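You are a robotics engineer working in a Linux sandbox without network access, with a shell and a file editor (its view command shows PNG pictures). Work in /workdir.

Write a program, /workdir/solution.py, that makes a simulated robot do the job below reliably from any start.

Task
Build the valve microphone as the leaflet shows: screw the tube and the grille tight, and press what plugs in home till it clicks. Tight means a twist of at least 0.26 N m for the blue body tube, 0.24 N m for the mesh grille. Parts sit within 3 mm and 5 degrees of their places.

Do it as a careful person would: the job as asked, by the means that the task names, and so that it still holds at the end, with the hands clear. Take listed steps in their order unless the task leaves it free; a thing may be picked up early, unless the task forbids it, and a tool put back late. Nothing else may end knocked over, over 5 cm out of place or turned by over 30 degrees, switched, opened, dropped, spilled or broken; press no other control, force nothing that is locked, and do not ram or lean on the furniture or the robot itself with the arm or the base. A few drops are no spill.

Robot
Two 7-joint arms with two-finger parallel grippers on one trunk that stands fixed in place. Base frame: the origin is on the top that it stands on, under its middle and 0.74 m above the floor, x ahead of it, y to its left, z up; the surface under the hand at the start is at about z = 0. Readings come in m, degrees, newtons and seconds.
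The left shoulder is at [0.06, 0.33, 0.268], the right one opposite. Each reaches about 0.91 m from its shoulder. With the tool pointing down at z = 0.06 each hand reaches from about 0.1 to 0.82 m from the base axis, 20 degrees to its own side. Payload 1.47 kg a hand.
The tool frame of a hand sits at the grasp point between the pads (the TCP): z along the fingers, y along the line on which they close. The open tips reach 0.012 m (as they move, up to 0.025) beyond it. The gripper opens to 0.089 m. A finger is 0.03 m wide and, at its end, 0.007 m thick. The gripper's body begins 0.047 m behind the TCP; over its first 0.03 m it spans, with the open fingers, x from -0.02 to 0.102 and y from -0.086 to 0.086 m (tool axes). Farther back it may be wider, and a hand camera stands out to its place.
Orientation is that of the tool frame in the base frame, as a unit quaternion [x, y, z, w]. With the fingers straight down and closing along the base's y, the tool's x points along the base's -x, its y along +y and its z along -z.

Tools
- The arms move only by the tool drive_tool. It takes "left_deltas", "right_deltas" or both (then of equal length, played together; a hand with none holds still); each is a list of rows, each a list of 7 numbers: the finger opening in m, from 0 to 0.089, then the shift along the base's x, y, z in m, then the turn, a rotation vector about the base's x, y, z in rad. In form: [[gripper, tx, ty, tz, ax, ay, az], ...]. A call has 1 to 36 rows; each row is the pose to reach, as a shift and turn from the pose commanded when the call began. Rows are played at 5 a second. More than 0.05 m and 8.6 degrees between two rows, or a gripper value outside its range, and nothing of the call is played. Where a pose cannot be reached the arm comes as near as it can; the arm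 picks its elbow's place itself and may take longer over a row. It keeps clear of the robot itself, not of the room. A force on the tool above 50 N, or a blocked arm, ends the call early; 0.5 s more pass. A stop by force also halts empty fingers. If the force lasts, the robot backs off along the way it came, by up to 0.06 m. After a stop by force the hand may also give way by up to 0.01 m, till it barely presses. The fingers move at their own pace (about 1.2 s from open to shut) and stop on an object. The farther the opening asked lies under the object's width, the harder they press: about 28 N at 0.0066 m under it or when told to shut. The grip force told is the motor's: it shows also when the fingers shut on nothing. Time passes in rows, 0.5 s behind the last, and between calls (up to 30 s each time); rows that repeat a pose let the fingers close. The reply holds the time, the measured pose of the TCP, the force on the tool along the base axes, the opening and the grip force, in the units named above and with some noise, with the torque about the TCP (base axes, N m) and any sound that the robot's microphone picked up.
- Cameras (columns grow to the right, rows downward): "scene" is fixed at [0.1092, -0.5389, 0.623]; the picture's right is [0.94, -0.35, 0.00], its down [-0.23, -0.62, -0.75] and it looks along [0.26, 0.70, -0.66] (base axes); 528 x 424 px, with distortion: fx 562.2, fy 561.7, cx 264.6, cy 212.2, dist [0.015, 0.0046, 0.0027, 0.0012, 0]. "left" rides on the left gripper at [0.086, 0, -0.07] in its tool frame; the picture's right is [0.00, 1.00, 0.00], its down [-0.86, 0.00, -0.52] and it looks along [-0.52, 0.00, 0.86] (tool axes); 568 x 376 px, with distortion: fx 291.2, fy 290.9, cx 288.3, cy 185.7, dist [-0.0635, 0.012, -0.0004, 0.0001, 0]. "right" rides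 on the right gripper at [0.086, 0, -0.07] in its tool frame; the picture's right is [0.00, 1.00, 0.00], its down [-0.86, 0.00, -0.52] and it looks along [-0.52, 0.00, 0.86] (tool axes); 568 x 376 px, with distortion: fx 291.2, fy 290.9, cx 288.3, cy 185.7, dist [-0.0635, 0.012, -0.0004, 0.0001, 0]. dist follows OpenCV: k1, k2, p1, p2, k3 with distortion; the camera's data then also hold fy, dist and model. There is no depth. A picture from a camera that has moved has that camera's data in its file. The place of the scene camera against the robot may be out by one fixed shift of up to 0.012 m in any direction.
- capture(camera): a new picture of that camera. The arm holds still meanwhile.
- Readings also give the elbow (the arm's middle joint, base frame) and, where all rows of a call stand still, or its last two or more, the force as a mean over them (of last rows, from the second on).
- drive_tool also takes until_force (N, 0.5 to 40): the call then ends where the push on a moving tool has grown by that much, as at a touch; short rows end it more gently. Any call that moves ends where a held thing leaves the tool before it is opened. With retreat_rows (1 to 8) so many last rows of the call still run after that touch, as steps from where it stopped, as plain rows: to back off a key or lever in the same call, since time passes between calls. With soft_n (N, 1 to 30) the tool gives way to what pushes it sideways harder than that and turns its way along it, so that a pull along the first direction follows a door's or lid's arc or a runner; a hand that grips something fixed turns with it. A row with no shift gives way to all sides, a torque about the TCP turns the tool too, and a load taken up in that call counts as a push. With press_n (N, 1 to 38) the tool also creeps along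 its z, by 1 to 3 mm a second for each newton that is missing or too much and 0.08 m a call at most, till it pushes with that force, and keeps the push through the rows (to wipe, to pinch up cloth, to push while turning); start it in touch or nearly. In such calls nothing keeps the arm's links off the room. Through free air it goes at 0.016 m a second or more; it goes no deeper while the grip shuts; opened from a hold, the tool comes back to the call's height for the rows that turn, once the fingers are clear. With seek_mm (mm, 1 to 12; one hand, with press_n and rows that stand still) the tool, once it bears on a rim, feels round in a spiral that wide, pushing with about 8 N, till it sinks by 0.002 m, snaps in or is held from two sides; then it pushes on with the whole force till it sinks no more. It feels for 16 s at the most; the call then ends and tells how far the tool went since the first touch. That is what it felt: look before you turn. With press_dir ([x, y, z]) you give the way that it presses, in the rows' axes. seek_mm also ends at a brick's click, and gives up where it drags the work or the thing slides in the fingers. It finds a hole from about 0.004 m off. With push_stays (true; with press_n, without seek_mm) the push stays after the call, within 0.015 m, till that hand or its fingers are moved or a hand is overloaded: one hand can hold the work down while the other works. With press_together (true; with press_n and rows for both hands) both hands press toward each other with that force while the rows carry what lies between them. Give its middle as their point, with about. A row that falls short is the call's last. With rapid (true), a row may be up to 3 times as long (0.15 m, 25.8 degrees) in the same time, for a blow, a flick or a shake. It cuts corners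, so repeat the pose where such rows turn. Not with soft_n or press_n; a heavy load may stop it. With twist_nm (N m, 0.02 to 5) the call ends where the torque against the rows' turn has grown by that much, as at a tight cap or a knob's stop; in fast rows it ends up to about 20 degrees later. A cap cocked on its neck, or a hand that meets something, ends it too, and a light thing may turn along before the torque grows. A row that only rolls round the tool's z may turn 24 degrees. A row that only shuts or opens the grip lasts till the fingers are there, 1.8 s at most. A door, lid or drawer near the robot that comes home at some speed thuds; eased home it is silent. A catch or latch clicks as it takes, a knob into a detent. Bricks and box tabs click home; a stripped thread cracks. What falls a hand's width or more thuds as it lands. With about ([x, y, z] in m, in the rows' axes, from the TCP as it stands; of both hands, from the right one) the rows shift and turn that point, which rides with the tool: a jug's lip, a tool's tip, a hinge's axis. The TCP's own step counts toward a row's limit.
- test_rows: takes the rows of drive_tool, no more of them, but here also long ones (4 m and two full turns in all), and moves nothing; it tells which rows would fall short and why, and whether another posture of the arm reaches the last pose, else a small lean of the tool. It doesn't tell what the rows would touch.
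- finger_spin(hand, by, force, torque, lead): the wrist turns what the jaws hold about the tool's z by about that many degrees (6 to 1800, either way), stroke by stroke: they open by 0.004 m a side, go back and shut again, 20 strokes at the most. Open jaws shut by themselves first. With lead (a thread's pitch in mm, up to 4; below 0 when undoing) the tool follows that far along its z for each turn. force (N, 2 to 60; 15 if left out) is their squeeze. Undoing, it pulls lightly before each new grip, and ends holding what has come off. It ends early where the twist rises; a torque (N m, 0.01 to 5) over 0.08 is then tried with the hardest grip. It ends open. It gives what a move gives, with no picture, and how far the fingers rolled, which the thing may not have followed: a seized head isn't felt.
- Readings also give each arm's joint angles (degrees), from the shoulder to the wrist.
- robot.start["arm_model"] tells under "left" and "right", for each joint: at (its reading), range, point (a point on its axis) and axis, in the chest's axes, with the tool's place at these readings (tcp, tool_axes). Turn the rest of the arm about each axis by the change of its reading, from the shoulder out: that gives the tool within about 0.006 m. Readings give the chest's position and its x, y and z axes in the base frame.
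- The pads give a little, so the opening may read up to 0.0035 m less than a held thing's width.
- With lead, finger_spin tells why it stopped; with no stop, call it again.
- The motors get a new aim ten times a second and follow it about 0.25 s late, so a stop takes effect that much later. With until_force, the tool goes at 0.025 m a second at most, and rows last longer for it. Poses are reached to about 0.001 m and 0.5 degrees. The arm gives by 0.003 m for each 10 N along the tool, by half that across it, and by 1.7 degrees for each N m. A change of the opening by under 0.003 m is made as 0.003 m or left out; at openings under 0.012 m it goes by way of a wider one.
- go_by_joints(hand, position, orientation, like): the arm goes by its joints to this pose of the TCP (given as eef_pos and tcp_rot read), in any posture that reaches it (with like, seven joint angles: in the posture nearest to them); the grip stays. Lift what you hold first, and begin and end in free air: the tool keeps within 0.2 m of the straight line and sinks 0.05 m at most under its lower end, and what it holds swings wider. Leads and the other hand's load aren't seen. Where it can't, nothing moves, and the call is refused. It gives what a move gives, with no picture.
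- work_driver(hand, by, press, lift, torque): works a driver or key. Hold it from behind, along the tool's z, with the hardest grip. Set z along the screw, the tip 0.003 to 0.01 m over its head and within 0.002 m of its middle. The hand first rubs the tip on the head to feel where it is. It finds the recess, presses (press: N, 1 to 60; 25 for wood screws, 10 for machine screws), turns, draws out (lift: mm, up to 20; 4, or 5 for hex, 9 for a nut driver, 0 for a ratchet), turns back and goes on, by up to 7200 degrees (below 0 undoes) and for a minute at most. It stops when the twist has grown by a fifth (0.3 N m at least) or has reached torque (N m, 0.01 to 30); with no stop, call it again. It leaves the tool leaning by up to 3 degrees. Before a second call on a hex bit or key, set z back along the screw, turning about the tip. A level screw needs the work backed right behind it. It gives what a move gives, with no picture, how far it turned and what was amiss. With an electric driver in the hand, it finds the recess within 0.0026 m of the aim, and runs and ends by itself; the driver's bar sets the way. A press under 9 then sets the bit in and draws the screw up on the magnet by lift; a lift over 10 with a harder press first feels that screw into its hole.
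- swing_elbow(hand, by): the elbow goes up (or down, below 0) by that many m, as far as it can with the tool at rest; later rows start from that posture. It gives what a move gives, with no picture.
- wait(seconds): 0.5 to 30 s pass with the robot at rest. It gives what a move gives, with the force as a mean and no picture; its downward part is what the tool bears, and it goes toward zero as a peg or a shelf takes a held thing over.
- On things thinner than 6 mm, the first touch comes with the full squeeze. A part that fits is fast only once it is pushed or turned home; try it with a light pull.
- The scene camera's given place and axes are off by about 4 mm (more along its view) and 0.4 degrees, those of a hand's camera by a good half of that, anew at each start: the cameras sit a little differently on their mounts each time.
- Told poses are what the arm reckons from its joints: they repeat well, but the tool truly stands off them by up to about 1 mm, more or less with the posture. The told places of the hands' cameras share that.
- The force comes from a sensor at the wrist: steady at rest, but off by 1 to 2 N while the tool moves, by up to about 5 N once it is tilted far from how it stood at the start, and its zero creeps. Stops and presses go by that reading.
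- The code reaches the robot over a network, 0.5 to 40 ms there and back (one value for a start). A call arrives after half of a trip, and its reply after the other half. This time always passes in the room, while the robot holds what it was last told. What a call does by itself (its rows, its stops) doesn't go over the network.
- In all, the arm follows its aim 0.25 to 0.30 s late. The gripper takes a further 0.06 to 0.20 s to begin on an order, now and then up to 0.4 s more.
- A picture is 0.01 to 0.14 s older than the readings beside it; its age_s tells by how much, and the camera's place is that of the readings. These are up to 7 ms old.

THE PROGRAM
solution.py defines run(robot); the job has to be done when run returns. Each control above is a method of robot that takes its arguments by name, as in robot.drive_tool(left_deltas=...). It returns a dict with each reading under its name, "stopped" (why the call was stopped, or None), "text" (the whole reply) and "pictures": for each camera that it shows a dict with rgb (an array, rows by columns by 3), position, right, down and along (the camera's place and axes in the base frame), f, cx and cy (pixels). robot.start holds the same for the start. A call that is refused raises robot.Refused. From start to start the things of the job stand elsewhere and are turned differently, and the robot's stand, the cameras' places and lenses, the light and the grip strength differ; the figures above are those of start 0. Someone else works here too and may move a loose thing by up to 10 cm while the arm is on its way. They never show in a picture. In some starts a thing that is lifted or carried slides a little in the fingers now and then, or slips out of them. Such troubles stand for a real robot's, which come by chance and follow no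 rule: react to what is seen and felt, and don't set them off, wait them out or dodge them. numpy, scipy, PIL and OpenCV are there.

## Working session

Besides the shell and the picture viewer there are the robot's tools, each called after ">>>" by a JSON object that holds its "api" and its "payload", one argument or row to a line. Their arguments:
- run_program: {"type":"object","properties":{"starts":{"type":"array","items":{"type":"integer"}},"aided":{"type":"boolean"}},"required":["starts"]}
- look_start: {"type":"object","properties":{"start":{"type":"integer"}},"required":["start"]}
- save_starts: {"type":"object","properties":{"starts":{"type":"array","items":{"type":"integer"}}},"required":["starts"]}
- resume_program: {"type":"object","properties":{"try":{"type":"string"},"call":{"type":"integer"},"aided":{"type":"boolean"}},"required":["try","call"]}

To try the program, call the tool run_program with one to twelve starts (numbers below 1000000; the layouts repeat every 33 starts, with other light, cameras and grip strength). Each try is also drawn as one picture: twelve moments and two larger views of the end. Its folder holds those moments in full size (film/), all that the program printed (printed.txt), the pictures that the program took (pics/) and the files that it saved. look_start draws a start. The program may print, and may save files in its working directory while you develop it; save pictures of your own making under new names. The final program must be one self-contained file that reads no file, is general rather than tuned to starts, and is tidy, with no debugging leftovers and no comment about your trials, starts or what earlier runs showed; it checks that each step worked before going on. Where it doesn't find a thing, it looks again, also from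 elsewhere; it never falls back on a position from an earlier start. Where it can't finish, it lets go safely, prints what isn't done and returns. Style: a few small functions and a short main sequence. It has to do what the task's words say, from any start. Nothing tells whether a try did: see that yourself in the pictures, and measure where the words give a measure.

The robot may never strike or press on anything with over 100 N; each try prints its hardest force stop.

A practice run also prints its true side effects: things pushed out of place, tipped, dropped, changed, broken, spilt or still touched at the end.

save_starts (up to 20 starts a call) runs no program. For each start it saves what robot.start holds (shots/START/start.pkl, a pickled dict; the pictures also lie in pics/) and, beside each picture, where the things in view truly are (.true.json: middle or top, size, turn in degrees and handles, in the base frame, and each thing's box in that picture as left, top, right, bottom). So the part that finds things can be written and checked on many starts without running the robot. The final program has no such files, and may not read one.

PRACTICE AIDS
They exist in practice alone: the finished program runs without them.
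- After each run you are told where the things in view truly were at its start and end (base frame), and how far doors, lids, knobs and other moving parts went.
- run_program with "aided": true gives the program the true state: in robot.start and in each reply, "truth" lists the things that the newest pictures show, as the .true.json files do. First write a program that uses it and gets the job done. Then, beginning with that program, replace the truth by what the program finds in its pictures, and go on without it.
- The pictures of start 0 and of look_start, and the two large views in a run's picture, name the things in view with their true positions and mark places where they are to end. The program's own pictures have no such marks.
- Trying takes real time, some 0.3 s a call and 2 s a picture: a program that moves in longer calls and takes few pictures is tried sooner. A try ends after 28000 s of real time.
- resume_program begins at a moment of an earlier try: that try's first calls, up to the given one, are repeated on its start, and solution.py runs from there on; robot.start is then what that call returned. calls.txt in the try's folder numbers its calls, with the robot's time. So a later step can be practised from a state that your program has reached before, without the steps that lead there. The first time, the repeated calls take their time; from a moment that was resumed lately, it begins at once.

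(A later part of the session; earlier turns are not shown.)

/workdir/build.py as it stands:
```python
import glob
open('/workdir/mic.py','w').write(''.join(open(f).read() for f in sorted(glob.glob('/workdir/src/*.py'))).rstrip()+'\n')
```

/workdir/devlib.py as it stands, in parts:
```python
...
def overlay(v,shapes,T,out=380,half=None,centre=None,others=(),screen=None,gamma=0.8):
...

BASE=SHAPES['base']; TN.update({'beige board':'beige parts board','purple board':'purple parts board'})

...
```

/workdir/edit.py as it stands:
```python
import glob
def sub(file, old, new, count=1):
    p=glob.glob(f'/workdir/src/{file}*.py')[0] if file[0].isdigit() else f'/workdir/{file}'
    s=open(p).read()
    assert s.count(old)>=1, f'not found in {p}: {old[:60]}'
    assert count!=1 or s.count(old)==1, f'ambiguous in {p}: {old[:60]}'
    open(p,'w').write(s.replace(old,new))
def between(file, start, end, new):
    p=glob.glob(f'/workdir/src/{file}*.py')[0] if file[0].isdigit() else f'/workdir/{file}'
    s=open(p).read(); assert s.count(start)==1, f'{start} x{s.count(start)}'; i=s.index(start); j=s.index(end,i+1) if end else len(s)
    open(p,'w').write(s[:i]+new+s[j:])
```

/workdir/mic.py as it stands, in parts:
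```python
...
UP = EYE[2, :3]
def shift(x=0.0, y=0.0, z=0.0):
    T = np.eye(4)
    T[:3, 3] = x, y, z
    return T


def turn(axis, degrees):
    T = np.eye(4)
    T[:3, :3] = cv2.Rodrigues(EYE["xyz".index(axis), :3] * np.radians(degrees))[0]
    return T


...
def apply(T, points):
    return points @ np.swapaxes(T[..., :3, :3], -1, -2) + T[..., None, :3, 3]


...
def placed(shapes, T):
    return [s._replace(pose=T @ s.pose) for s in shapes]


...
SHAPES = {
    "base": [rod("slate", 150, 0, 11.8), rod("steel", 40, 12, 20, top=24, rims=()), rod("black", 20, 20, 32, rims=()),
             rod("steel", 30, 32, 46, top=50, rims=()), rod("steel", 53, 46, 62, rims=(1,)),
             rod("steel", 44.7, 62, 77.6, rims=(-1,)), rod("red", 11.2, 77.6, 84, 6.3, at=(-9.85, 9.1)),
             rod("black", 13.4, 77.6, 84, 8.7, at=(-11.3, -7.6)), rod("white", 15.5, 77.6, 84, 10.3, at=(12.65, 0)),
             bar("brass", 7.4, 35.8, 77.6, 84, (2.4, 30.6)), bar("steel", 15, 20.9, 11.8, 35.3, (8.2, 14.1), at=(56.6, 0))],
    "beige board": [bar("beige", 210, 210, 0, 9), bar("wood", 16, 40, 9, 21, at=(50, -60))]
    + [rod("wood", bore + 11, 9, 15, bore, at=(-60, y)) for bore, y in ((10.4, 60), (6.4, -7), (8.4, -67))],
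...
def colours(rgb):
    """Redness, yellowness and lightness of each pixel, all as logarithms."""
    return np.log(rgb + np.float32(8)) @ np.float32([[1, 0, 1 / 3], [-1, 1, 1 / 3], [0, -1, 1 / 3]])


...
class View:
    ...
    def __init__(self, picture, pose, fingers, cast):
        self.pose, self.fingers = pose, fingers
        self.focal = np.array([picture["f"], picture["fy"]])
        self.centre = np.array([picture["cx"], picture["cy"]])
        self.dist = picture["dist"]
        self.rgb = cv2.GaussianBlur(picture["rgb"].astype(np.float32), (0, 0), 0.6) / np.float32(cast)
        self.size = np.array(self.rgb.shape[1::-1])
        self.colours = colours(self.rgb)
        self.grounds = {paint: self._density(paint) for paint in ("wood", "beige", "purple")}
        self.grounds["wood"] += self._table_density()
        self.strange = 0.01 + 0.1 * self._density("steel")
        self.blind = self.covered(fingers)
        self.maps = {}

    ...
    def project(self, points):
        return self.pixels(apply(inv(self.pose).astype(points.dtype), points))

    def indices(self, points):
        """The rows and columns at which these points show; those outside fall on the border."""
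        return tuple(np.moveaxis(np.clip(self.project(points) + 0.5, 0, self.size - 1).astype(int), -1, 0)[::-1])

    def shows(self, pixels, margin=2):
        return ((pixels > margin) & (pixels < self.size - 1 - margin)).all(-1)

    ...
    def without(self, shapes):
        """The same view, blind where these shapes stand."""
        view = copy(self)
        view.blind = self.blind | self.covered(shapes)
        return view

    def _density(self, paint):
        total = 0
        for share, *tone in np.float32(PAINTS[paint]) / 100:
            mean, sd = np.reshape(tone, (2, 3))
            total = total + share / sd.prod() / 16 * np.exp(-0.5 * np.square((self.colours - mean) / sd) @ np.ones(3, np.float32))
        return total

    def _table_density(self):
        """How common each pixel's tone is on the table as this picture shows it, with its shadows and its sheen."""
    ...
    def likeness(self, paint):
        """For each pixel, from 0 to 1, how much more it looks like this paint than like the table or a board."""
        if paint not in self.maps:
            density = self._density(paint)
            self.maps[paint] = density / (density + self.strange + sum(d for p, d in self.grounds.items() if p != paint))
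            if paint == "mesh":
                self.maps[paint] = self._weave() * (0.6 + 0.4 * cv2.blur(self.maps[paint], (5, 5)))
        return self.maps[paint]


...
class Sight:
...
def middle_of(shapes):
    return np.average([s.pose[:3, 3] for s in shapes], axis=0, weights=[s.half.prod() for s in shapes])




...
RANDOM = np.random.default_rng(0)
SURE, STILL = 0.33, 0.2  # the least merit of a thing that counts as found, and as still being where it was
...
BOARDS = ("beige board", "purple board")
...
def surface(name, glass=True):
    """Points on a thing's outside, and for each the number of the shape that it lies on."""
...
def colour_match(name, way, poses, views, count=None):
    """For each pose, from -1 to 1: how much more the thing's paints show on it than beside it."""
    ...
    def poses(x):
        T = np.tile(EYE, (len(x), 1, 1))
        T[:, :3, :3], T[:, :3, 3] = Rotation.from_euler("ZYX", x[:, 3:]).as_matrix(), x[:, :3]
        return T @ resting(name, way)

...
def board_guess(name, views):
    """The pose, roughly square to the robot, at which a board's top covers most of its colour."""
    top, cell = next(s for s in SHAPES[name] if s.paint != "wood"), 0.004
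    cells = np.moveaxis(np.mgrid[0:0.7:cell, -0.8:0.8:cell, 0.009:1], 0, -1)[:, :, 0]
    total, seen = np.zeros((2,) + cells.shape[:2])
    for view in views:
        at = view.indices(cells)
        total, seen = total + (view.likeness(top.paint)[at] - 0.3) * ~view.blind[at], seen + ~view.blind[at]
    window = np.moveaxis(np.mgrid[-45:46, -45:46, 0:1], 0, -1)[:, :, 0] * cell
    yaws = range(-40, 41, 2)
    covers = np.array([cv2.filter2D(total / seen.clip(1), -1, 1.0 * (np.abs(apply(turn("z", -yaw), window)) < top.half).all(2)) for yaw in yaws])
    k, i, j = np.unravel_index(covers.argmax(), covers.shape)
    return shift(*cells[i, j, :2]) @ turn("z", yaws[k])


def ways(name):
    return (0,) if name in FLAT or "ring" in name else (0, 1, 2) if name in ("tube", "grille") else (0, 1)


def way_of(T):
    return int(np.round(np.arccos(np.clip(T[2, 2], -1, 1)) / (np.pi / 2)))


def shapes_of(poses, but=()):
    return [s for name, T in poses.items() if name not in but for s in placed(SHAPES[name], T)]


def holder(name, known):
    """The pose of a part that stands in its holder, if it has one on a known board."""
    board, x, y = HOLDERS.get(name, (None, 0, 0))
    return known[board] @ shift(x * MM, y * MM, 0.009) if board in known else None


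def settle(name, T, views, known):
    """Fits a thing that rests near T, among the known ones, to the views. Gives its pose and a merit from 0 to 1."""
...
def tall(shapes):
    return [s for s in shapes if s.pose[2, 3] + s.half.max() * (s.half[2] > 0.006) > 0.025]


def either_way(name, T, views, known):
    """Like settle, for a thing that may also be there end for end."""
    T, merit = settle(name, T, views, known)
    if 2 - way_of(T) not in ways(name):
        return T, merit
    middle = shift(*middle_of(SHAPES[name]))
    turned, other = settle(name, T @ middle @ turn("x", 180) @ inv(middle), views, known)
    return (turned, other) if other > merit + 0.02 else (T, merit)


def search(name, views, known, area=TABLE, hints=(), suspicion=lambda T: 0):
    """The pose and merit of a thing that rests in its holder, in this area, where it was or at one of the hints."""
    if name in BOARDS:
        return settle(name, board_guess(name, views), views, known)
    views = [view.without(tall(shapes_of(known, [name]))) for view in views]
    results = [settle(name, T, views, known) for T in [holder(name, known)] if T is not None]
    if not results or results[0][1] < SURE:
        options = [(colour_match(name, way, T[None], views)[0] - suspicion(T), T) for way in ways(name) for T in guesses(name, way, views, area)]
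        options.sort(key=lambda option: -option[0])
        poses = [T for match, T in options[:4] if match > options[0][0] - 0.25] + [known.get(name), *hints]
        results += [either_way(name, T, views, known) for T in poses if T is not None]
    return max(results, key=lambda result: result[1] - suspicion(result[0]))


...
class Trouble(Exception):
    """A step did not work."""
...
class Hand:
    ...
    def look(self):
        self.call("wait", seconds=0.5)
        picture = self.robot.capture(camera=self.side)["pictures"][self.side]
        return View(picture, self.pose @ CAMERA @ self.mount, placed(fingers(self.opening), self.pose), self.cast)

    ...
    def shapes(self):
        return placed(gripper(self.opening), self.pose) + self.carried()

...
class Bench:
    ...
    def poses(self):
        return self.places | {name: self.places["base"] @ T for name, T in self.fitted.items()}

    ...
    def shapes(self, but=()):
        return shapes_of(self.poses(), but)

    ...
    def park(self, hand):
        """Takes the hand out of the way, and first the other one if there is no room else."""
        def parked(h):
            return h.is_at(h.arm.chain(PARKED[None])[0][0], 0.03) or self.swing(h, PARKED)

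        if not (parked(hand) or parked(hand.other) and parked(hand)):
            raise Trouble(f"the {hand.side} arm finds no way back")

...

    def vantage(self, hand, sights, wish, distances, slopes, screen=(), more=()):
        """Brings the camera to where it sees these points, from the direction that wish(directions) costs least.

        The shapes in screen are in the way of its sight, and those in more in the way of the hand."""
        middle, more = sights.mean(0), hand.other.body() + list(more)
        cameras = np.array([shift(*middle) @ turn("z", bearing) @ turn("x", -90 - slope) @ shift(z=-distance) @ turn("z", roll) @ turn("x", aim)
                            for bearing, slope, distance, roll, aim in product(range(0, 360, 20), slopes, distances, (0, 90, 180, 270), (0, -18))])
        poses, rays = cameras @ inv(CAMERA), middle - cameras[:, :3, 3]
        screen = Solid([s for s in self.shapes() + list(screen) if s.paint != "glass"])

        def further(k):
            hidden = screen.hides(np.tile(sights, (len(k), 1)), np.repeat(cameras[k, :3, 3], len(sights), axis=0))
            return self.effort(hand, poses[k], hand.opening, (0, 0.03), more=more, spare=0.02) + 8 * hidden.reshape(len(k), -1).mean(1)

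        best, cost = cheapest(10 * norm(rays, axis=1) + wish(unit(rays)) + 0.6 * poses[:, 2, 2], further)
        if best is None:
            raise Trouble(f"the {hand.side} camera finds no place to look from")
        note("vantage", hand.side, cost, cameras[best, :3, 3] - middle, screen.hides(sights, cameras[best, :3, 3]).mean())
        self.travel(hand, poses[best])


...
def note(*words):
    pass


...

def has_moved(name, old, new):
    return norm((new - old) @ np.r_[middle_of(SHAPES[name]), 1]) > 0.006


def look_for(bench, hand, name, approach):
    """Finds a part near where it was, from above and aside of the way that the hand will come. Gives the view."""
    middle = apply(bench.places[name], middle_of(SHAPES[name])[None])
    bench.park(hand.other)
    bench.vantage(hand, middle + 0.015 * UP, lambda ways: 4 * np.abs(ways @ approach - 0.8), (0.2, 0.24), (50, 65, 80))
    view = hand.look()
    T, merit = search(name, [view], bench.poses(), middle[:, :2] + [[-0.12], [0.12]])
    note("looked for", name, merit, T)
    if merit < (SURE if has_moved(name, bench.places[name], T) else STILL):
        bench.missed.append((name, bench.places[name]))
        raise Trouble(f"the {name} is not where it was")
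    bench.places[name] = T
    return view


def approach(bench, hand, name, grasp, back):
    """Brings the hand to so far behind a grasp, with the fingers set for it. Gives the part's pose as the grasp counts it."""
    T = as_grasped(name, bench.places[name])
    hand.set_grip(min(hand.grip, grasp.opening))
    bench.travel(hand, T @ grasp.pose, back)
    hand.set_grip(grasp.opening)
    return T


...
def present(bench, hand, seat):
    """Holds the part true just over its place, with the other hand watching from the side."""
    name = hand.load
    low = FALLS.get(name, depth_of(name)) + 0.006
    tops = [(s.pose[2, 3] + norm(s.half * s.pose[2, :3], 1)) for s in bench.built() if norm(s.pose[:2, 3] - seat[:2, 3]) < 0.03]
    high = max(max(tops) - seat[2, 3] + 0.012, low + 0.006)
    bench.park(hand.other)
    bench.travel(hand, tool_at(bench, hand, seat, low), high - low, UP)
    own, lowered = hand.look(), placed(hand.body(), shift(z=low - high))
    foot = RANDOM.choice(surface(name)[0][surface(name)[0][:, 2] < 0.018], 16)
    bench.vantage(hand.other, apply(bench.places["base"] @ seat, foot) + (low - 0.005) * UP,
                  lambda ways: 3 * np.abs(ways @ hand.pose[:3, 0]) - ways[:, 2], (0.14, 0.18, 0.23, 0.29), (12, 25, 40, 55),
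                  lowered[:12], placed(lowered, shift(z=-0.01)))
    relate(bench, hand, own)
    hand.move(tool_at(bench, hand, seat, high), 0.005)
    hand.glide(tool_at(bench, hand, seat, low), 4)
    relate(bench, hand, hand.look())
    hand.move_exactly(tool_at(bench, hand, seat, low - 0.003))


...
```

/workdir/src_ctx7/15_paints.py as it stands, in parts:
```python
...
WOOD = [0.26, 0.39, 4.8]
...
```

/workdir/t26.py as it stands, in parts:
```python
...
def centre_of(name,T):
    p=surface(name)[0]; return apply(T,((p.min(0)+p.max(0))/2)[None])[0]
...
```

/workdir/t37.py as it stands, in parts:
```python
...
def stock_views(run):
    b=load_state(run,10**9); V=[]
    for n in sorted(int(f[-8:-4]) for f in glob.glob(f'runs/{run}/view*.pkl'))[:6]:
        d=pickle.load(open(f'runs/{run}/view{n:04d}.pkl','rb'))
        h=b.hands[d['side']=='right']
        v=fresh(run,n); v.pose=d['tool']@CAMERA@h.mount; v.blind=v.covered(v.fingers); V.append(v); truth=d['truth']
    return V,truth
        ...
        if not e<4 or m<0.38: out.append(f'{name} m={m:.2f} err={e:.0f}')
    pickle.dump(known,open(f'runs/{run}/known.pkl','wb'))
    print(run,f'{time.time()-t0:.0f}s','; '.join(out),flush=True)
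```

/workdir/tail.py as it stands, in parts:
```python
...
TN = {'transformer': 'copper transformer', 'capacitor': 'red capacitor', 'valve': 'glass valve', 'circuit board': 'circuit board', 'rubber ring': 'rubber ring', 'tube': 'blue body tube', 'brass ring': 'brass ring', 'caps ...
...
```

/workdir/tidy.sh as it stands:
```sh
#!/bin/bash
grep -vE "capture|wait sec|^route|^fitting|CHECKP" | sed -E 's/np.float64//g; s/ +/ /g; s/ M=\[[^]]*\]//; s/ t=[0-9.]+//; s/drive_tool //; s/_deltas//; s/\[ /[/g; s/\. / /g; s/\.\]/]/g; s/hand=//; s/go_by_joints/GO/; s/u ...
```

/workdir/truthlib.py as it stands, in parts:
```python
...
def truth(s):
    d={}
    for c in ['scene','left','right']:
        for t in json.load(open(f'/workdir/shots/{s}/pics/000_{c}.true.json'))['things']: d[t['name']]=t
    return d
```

View /workdir/v/a.png

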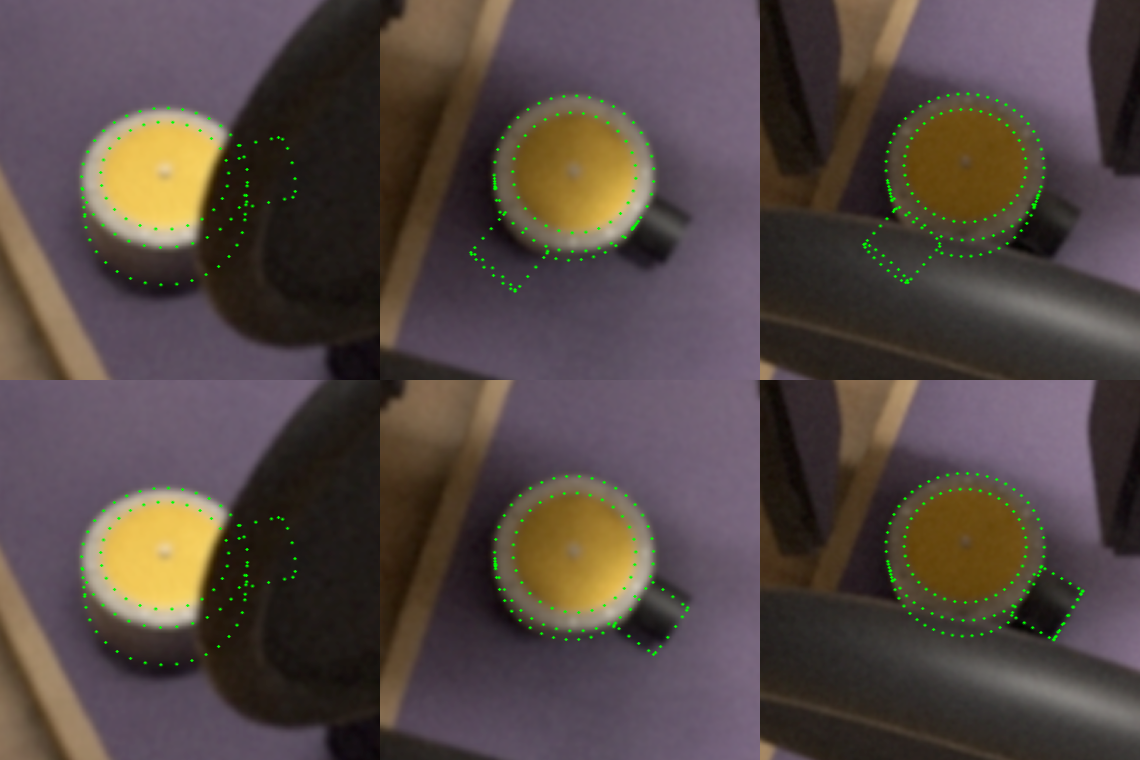

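```bash
cd /workdir && export OMP_NUM_THREADS=1 OPENBLAS_NUM_THREADS=1 && python t37.py 034_start0; cat > t64.py <<'EOF'
from t37 import *
run,name=sys.argv[1],sys.argv[2].replace('_',' '); V,truth=stock_views(run); known=pickle.load(open(f'runs/{run}/known.pkl','rb')); known.pop(name)
H=holder(name,known); c=np.array(truth[TN[name]]['centre']); print(centre_of(name,H)*1000,c*1000, known['beige board'][:3,3],truth['beige parts board'])
V=[v.without(tall(shapes_of(known,[name]))) for v in V if v.shows(v.project(c[None]),5)[0]]
T,m=settle(name,H,V,known); print(m,centre_of(name,T)*1000,colour_match(name,0,T[None],V),[round(settle(name,H,[v],known)[1],2) for v in V])
cv2.imwrite('v/a.png',np.hstack([overlay(v,SHAPES[name],T,380,40,c) for v in V]))
EOF
python t64.py 034_start0 valve
```

```text
034_start0 26s beige board m=0.00 err=414; capacitor m=0.58 err=5; transformer m=0.52 err=7; valve m=0.31 err=265
[589.34 671.1   36.  ] [265. 497.  37.] [0.67 0.65 0.  ] {'name': 'beige parts board', 'centre': [0.321, 0.433, 0.011], 'size': [0.21, 0.21, 0.021], 'yaw': -94.0, 'tilt': 0, 'foot_top_z': [0.0, 0.021]}
0.0 [589.34 671.1   36.  ] [0.] [0.0, 0.0]
```

View /workdir/v/a.png

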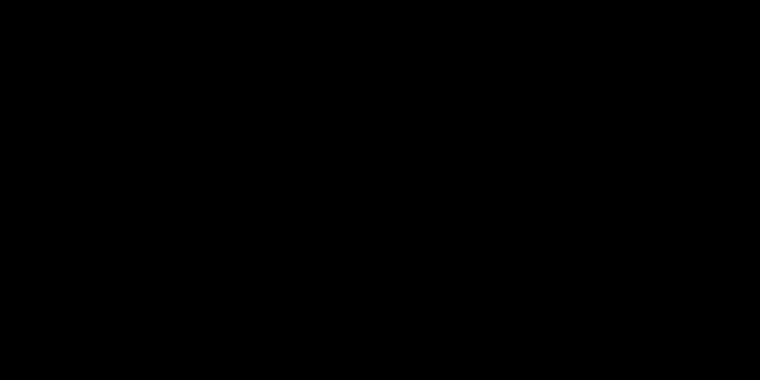

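```bash
cd /workdir && export OMP_NUM_THREADS=1 OPENBLAS_NUM_THREADS=1 && grep -h "found beige\|found purple" runs/034*/log.txt | awk '{print $2,$4}' | tr '\n' ';'; cat src/15_paints.py | cut -c1-200; cat > t65.py <<'EOF'
from t37 import *
V,truth=stock_views(sys.argv[1])
cv2.imwrite('v/a.png',np.vstack([np.hstack([v.raw[...,::-1] for v in V[3:5]]),np.hstack([np.repeat(np.uint8(255*v.likeness('beige'))[...,None],3,2) for v in V[3:5]])]))
v=V[3]; c=np.array(truth['beige parts board']['centre']); P=c+np.random.default_rng(0).uniform(-.09,.09,(400,3))*[1,1,0]
print(np.median(v.colours[v.indices(P)],axis=0),WOOD,np.median(v.colours[v.indices(P+[0,-.26,0])],axis=0))
EOF
python t65.py 034_start0
```

```text
beige 0.00;purple 0.49;beige 0.00;purple 0.56;beige 0.52;purple 0.52;beige 0.51;purple 0.57;beige 0.53;purple 0.48;beige 0.48;purple 0.44;beige 0.50;purple 0.55;beige 0.49;purple 0.51;beige 0.49;purple 0.55;beige 0.41;purple 0.43;beige 0.42;purple 0.48;beige 0.49;purple 0.46;beige 0.47;purple 0.46;beige 0.45;purple 0.50;beige 0.49;purple 0.46;beige 0.55;purple 0.54;beige 0.55;purple 0.58;beige 0.46;purple 0.55;beige 0.45;purple 0.48;beige 0.46;purple 0.48;beige 0.45;purple 0.54;beige 0.42;purple 0.58;beige 0.52;purple 0.49;beige 0.47;purple 0.42;beige 0.54;purple 0.58;beige 0.53;purple 0.52;

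# ---------------------------------------------------------------- colours

WOOD = [0.26, 0.39, 4.8]
# Each paint is a mixture of tones: share, mean colour and its spread, all in hundredths.
PAINTS = {
    "wood": [[53, 27, 38, 477, 2, 3, 25], [41, 23, 32, 500, 2, 3, 19], [6, 32, 45, 430, 3, 3, 32]],
    "beige": [[91, 18, 35, 502, 2, 2, 19], [9, 21, 38, 457, 2, 2, 24]],
    "purple": [[97, 19, -20, 468, 2, 2, 20], [3, 22, -17, 424, 3, 3, 33]],
    "slate": [[88, 6, 5, 428, 4, 5, 36], [12, 18, 22, 397, 6, 8, 51]],
    "steel": [[64, 13, 14, 428, 6, 8, 46], [26, 6, 9, 503, 5, 6, 38], [9, 24, 28, 399, 6, 8, 52]],
    "red": [[69, 84, 29, 415, 22, 9, 47], [31, 47, 13, 476, 22, 6, 31]],
    "black": [[56, 10, 7, 412, 5, 8, 47], [44, 19, 5, 357, 6, 18, 43]],
    "white": [[66, 6, 11, 523, 4, 6, 29], [34, 15, 25, 444, 6, 8, 34]],
    "brass": [[49, 10, 27, 497, 5, 10, 36], [42, 23, 52, 457, 7, 18, 45], [9, 38, 72, 419, 7, 31, 31]],
    "copper": [[41, 56, 64, 449, 6, 7, 29], [40, 66, 80, 422, 5, 9, 24], [19, 41, 50, 465, 6, 7, 43]],
    "gold": [[51, 36, 87, 434, 8, 23, 36], [49, 23, 62, 490, 7, 15, 27]],
    "glass": [[63, 18, 26, 454, 4, 6, 33], [37, 10, 13, 462, 5, 6, 28]],
    "core": [[71, 13, 12, 436, 5, 7, 32], [29, 22, 29, 414, 4, 7, 33]],
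    "void": [[100, 3, 3, 290, 9, 10, 35]],
    "green": [[45, -86, 60, 426, 16, 6, 26], [28, -43, 43, 449, 14, 10, 29], [27, -7, 39, 487, 12, 24, 38]],
    "rubber": [[83, 58, 52, 464, 9, 8, 29], [17, 79, 82, 403, 8, 13, 38]],
    "blue": [[56, -45, -19, 441, 10, 5, 26], [31, -10, -8, 428, 11, 10, 40], [13, 13, 18, 407, 7, 10, 41]],
    "ivory": [[62, 9, 14, 511, 5, 8, 31], [38, 18, 5, 432, 5, 12, 36]],
    "foil": [[43, 28, 96, 461, 5, 13, 35], [42, 7, 55, 527, 7, 20, 19], [16, 29, 30, 422, 10, 18, 40]],
    "mesh": [[55, 11, 12, 440, 6, 8, 50], [45, 22, 29, 424, 6, 9, 50]],
}


[0.2  0.39 5.05] [0.26, 0.39, 4.8] [0.27 0.42 4.97]
```

View /workdir/v/a.png

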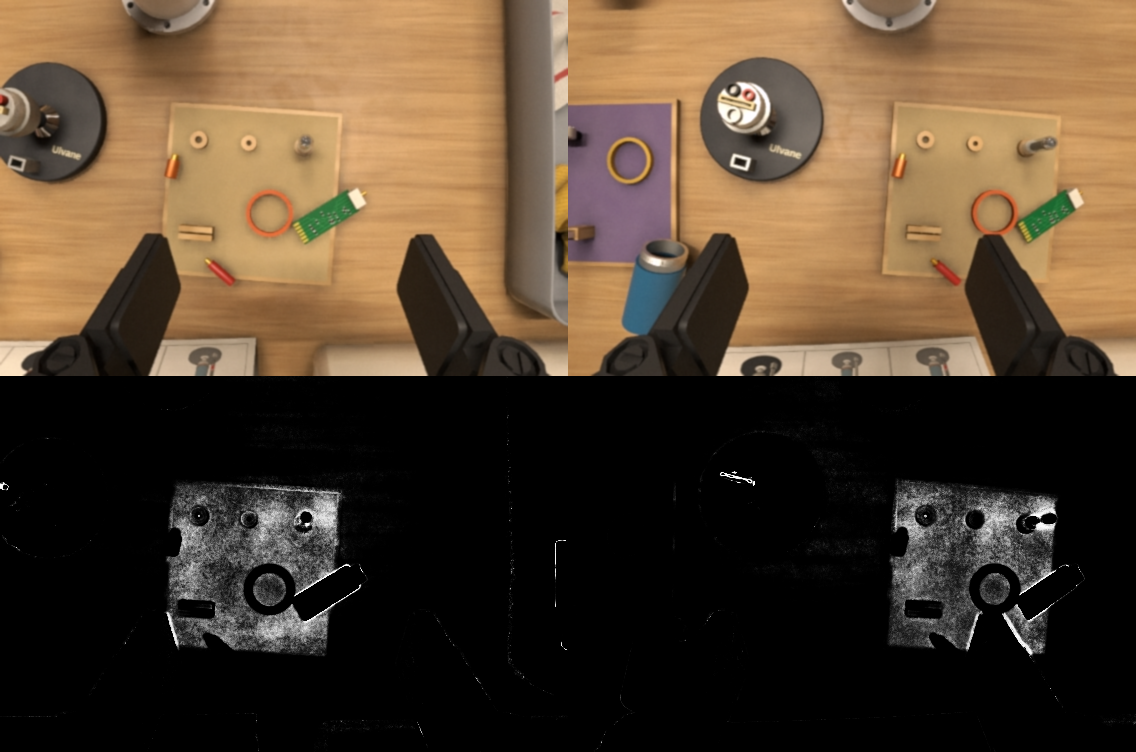

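```bash
cd /workdir && export OMP_NUM_THREADS=1 OPENBLAS_NUM_THREADS=1 && cat > ed4.py <<'EOF'
from edit import *
sub('30','''        self.grounds["wood"] += self._table_density()
        self.strange = 0.01 + 0.1 * self._density("steel")
''','''        self.strange, self.table = 0.01 + 0.1 * self._density("steel"), self._table_density()
''')
sub('30','''            self.maps[paint] = density / (density + self.strange + sum(d for p, d in self.grounds.items() if p != paint))
''','''            ground = sum(d for p, d in self.grounds.items() if p != paint) + self.table * (paint not in self.grounds)
            self.maps[paint] = density / (density + self.strange + ground)
''')
sub('40','(view.likeness(top.paint)[at] - 0.3) * ~view.blind[at]','view.likeness(top.paint)[at] * ~view.blind[at]')
sub('40','''    yaws = range(-40, 41, 2)
    covers = np.array([cv2.filter2D(total / seen.clip(1), -1, 1.0 * (np.abs(apply(turn("z", -yaw), window)) < top.half).all(2)) for yaw in yaws])
''','''    yaws = range(-40, 41, 2)
    beyond = np.array([(np.abs(apply(turn("z", -yaw), window)) - top.half).max(2) for yaw in yaws])
    covers = np.array([cv2.filter2D(total / seen.clip(1), -1, kernel) for kernel in 2.0 * (beyond < 0) - (beyond < 0.025)])
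''')
sub('40','np.mgrid[-45:46, -45:46, 0:1]','np.mgrid[-48:49, -48:49, 0:1]')
sub('40','at which a board\'s top covers most of its colour."""','at which a board\'s top has most of its colour on it and least around it."""')
# turns of a resting thing
between('40','def either_way(','def search(','''def either_way(name, T, views, known):
    """Like settle, for a thing that may also be there end for end or, if it is the capsule, with its stem any way."""
    T, merit = settle(name, T, views, known)
    middle = shift(*middle_of(SHAPES[name]))
    turns = (range(45, 360, 45) if name == "capsule" else (180,)) if 2 - way_of(T) in ways(name) else ()
    others = [settle(name, T @ middle @ turn("x", degrees) @ inv(middle), views, known) for degrees in turns]
    return max([(T, merit)] + [other for other in others if other[1] > merit + 0.02], key=lambda result: result[1])


''')
between('70','def has_moved(','def approach(','''def look_for(bench, hand, name, approach):
    """Finds a part near where it was, from above and aside of the way that the hand will come. Gives the view."""
    sights = apply(bench.places[name], RANDOM.choice(surface(name)[0], 24)) + 0.003 * UP
    bench.park(hand.other)
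    bench.vantage(hand, sights, lambda ways: 4 * np.abs(ways @ approach - 0.8), (0.21, 0.25), (50, 65, 80), bench.shapes([name]))
    view = hand.look()
    T, merit = search(name, [view], bench.poses(), sights.mean(0)[:2] + [[-0.12], [0.12]], (), partial(bench.suspicion, name))
    note("looked for", name, merit, T)
    if merit < (SURE if has_moved(name, bench.places[name], T) else STILL):
        bench.missed.append((name, bench.places[name]))
        raise Trouble(f"the {name} is not where it was")
    bench.places[name] = T
    return view


''')
sub('40','def shapes_of(','''def has_moved(name, old, new):
    """Whether a thing's middle, or a point 3 cm along its axis, is more than a few mm from where it was."""
    ends = middle_of(SHAPES[name]) + np.c_[[0, 0.03 * ("ring" not in name)]] * UP
    return norm(apply(new, ends) - apply(old, ends), axis=1).max() > 0.007


def shapes_of(''')
sub('60','distances, slopes, screen=(), more=()):','distances, slopes, screen, more=()):')
sub('60','for s in self.shapes() + list(screen) if','for s in screen if')
sub('80','lowered[:12], placed(','bench.shapes() + lowered[:12], placed(')
EOF
python ed4.py && python build.py && cat > t66.py <<'EOF'
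from t37 import *
for run in sorted(sum([glob.glob(f'runs/{a}*') for a in sys.argv[1:]],[])):
    run=run.split('/')[1]; V,truth=stock_views(run); out=[]
    for name in BOARDS:
        G=board_guess(name,V); T,m=settle(name,G,V,{}); c=np.array(truth[TN[name]]['centre']); P=c+np.random.default_rng(0).uniform(-.09,.09,(400,3))*[1,1,0]
        like=np.concatenate([v.likeness(name.split()[0])[v.indices(P)][~v.blind[v.indices(P)]] for v in V])
        out.append(f'{norm((G[:3,3]-c)[:2])*1000:.0f} {norm((T[:3,3]-c)[:2])*1000:.0f} m={m:.2f} like={np.median(like):.2f}')
    print(run,*out,sep=' | ',flush=True)
EOF
(python t66.py 031 029 > o1.txt &); python t66.py 034; sleep 15; cat o1.txt
```

```text
034_start0 | 6 2 m=0.50 like=0.87 | 2 0 m=0.48 like=1.00
034_start1 | 2 1 m=0.55 like=0.99 | 4 1 m=0.51 like=1.00
034_start12 | 2 0 m=0.58 like=0.95 | 2 1 m=0.48 like=1.00
034_start14 | 2 1 m=0.53 like=1.00 | 2 2 m=0.44 like=1.00
034_start18 | 2 1 m=0.48 like=1.00 | 4 2 m=0.43 like=1.00
034_start19 | 2 2 m=0.52 like=0.97 | 2 2 m=0.46 like=1.00
034_start20 | 4 1 m=0.59 like=0.98 | 1 1 m=0.54 like=1.00
034_start21 | 2 1 m=0.49 like=1.00 | 2 1 m=0.47 like=1.00
034_start3 | 2 1 m=0.56 like=1.00 | 4 2 m=0.52 like=1.00
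034_start5 | 1 1 m=0.51 like=0.99 | 1 1 m=0.45 like=1.00
029_start1 | 2 1 m=0.54 like=0.99 | 4 1 m=0.53 like=1.00
029_start3 | 2 1 m=0.57 like=1.00 | 4 2 m=0.53 like=1.00
029_start4 | 1 1 m=0.59 like=0.99 | 1 0 m=0.52 like=1.00
029_start7 | 2 0 m=0.46 like=0.98 | 2 1 m=0.52 like=1.00
029_start8 | 4 1 m=0.44 like=0.97 | 2 1 m=0.44 like=1.00
029_start9 | 2 1 m=0.49 like=1.00 | 4 2 m=0.47 like=1.00
031_start11 | 2 1 m=0.52 like=1.00 | 4 1 m=0.46 like=1.00
031_start12 | 2 0 m=0.57 like=0.96 | 4 2 m=0.47 like=1.00
031_start13 | 2 0 m=0.49 like=1.00 | 2 1 m=0.50 like=1.00
031_start14 | 2 1 m=0.54 like=1.00 | 2 2 m=0.44 like=1.00
031_start15 | 2 1 m=0.49 like=0.99 | 2 0 m=0.44 like=1.00
031_start16 | 2 1 m=0.50 like=0.98 | 2 1 m=0.44 like=1.00
031_start18 | 2 1 m=0.51 like=1.00 | 4 2 m=0.43 like=1.00
031_start19 | 2 2 m=0.52 like=0.97 | 2 1 m=0.44 like=1.00
031_start20 | 5 1 m=0.59 like=0.98 | 1 1 m=0.54 like=1.00
031_start21 | 2 0 m=0.50 like=1.00 | 2 1 m=0.47 like=1.00
031_start22 | 2 1 m=0.57 like=0.99 | 4 2 m=0.54 like=1.00
```

```bash
cd /workdir && grep -v "^  #" runs/034_start5/log.txt | awk '/DONE post/,0' | grep -v "^route\|^found\|^choices\|^vantage" | ./tidy.sh 210 | head -24;  grep -h "entered pop\|pressed pop\|sought pop" runs/034*/log.txt | ./tidy.sh 150
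```

```text
DONE post c=[310.6 25.5 74.6] tilt=0.3 TRUE [311 26 77] tilt=0 yaw=-63.0
looked for pop screen 0.60 c=[320.3 -330.1 61.2] tilt=0.7 TRUE [320 -330 62] tilt=0 yaw=-90.0
seen pop screen 0.64 0.68 2 c=[320.2 -330.3 61.2] tilt=0.4 c=[320 -329.9 61 ] tilt=0.1 TRUE [320 -330 62] tilt=0 yaw=-90.0
seen pop screen 0.66 0.70 3 c=[320.2 -330.4 61.1] tilt=0.2 c=[320.2 -330.2 61.2] tilt=0.1 TRUE [320 -330 62] tilt=0 yaw=-90.0
in hand pop screen 0.43 c=[320.7 -330.5 90.8] tilt=0.4 c=[320.5 -329.9 91 ] tilt=0.2 0.43 TRUE [320 -329 92] tilt=0 yaw=-90.0
seat pop screen [0 0]
in hand pop screen 0.50 c=[308.6 28.5 203.4] tilt=0.2 c=[309.9 27 202.2] tilt=0.2 0.41 TRUE [309 28 203] tilt=0 yaw=-62.0
relate pop screen [0.48 0.48 0.6 0.62] [-0.9 0.02 0.07] [-0.01 0.28 -0.18] [1.14 -0.01 0.22] [0.12 0.03 -0.51] [1.69 0.83 -0.49] c=[309.1 27.7 203.3] tilt=0.1 TRUE [309 28 203] tilt=0 yaw=-62.0
in hand pop screen 0.44 c=[311.6 23.7 196.7] tilt=4.5 c=[311.4 24 196.1] tilt=0.3 0.43 TRUE [312 24 196] tilt=0 yaw=-62.0
relate pop screen [0.48 0.5 0.51 0.61] [-0.38 0.1 -0.41] [-0.09 -0.12 -0.15] [-0.31 0.06 -0.38] [0.13 0 -0.38] [1.54 0.58 0.8 ] c=[311.9 23.4 197.1] tilt=4.7 TRUE [312 24 196] tilt=0 yaw=-62.0
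entered pop screen 24.59 c=[309.6 24.2 194 ] tilt=0.2 TRUE [309 25 193] tilt=5 yaw=-62.0
TROUBLE the pop screen did not go in
seat pop screen [0 2.95]
in hand pop screen 0.51 c=[311.1 24.7 203.5] tilt=4.6 c=[311.1 25 202.4] tilt=0.1 0.54 TRUE [311 24 201] tilt=5 yaw=117.0
relate pop screen [0.47 0.51 0.58 0.61] [0.46 0.01 0.64] [-0.03 -0.18 -0.08] [-0.4 0.16 -0.55] [-0.26 0.09 0.2 ] [1.47 0.53 0.47] c=[311.3 24.2 202.9] tilt=4.5 TRUE [311 24 201] tilt=5 yaw=117.0
in hand pop screen 0.56 c=[310.5 26.4 196.4] tilt=0.9 c=[310.9 25.9 196.3] tilt=0.4 0.56 TRUE [311 26 194] tilt=0 yaw=117.0
relate pop screen [0.46 0.53 0.64 0.62] [0.26 0.04 0.45] [-0.09 -0.03 -0.11] [-0.1 -0.29 -0.69] [-0.15 -0.03 -0.07] [1.14 0.61 0.44] c=[310.5 26.2 195.9] tilt=0.9 TRUE [311 26 194] tilt=0 yaw=117.0
entered pop screen 10.63 c=[310.3 26.3 179.8] tilt=0.5 TRUE [311 26 179] tilt=0 yaw=117.0
sought pop screen 0 59 10.63 c=[310.3 26.3 179.8] tilt=0.5 TRUE [311 26 179] tilt=0 yaw=117.0
pressed pop screen 18.41 9.53 c=[310.4 25.7 178.7] tilt=0.3 TRUE [311 25 177] tilt=0 yaw=117.0
DONE pop screen c=[310.6 26.1 169.2] tilt=0.3 TRUE [311 26 177] tilt=0 yaw=117.0
entered pop screen 10.04 c=[283.8 156 179.3] tilt=0.9 TRUE [284 156 179] tilt=0 yaw=70.0
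sought pop screen 0 59 10.04 c=[283.8 156 179.3] tilt=0.9 TRUE [284 156 179] tilt=0 yaw=70.0
pressed pop screen 20.82 8.63 c=[284 156 177.9] tilt=0.5 TRUE [284 156 177] tilt=0 yaw=70.0
entered pop screen 19.10 c=[362.7 7.7 188.9] tilt=0.2 TRUE [361 8 186] tilt=0 yaw=-1.0
sought pop screen 3 59 17.50 c=[362.6 7.3 187.3] tilt=0.2 TRUE [361 7 185] tilt=0 yaw=-1.0
pressed pop screen 19.38 10.09 c=[362.5 7.1 179.9] tilt=0.7 TRUE [361 7 177] tilt=0 yaw=-1.0
entered pop screen 9.44 c=[271.3 86.7 180.4] tilt=0.2 TRUE [269 87 179] tilt=1 yaw=-2.0
sought pop screen 0 59 9.44 c=[271.3 86.7 180.4] tilt=0.2 TRUE [269 87 179] tilt=1 yaw=-2.0
pressed pop screen 17.50 7.53 c=[271.8 86 178.5] tilt=0.4 TRUE [270 86 177] tilt=0 yaw=-2.0
entered pop screen 20.93 c=[217.8 -130.7 192.3] tilt=0.4 TRUE [219 -130 192] tilt=1 yaw=-94.0
sought pop screen 6 59 17.74 c=[216.9 -132.5 189.1] tilt=0.7 TRUE [218 -132 189] tilt=1 yaw=-94.0
pressed pop screen 14.64 6.38 c=[215.6 -131.8 177.7] tilt=1.3 TRUE [217 -131 177] tilt=0 yaw=-94.0
entered pop screen 22.66 c=[189.8 -95.4 193 ] tilt=2.2 TRUE [189 -95 191] tilt=3 yaw=144.0
sought pop screen 9 58 18.16 c=[189.1 -94.1 188.5] tilt=2.2 TRUE [189 -94 187] tilt=3 yaw=144.0
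pressed pop screen 16.16 8.61 c=[189.3 -95 179 ] tilt=1.5 TRUE [189 -95 177] tilt=2 yaw=144.0
entered pop screen 24.59 c=[309.6 24.2 194 ] tilt=0.2 TRUE [309 25 193] tilt=5 yaw=-62.0
entered pop screen 10.63 c=[310.3 26.3 179.8] tilt=0.5 TRUE [311 26 179] tilt=0 yaw=117.0
sought pop screen 0 59 10.63 c=[310.3 26.3 179.8] tilt=0.5 TRUE [311 26 179] tilt=0 yaw=117.0
pressed pop screen 18.41 9.53 c=[310.4 25.7 178.7] tilt=0.3 TRUE [311 25 177] tilt=0 yaw=117.0
```

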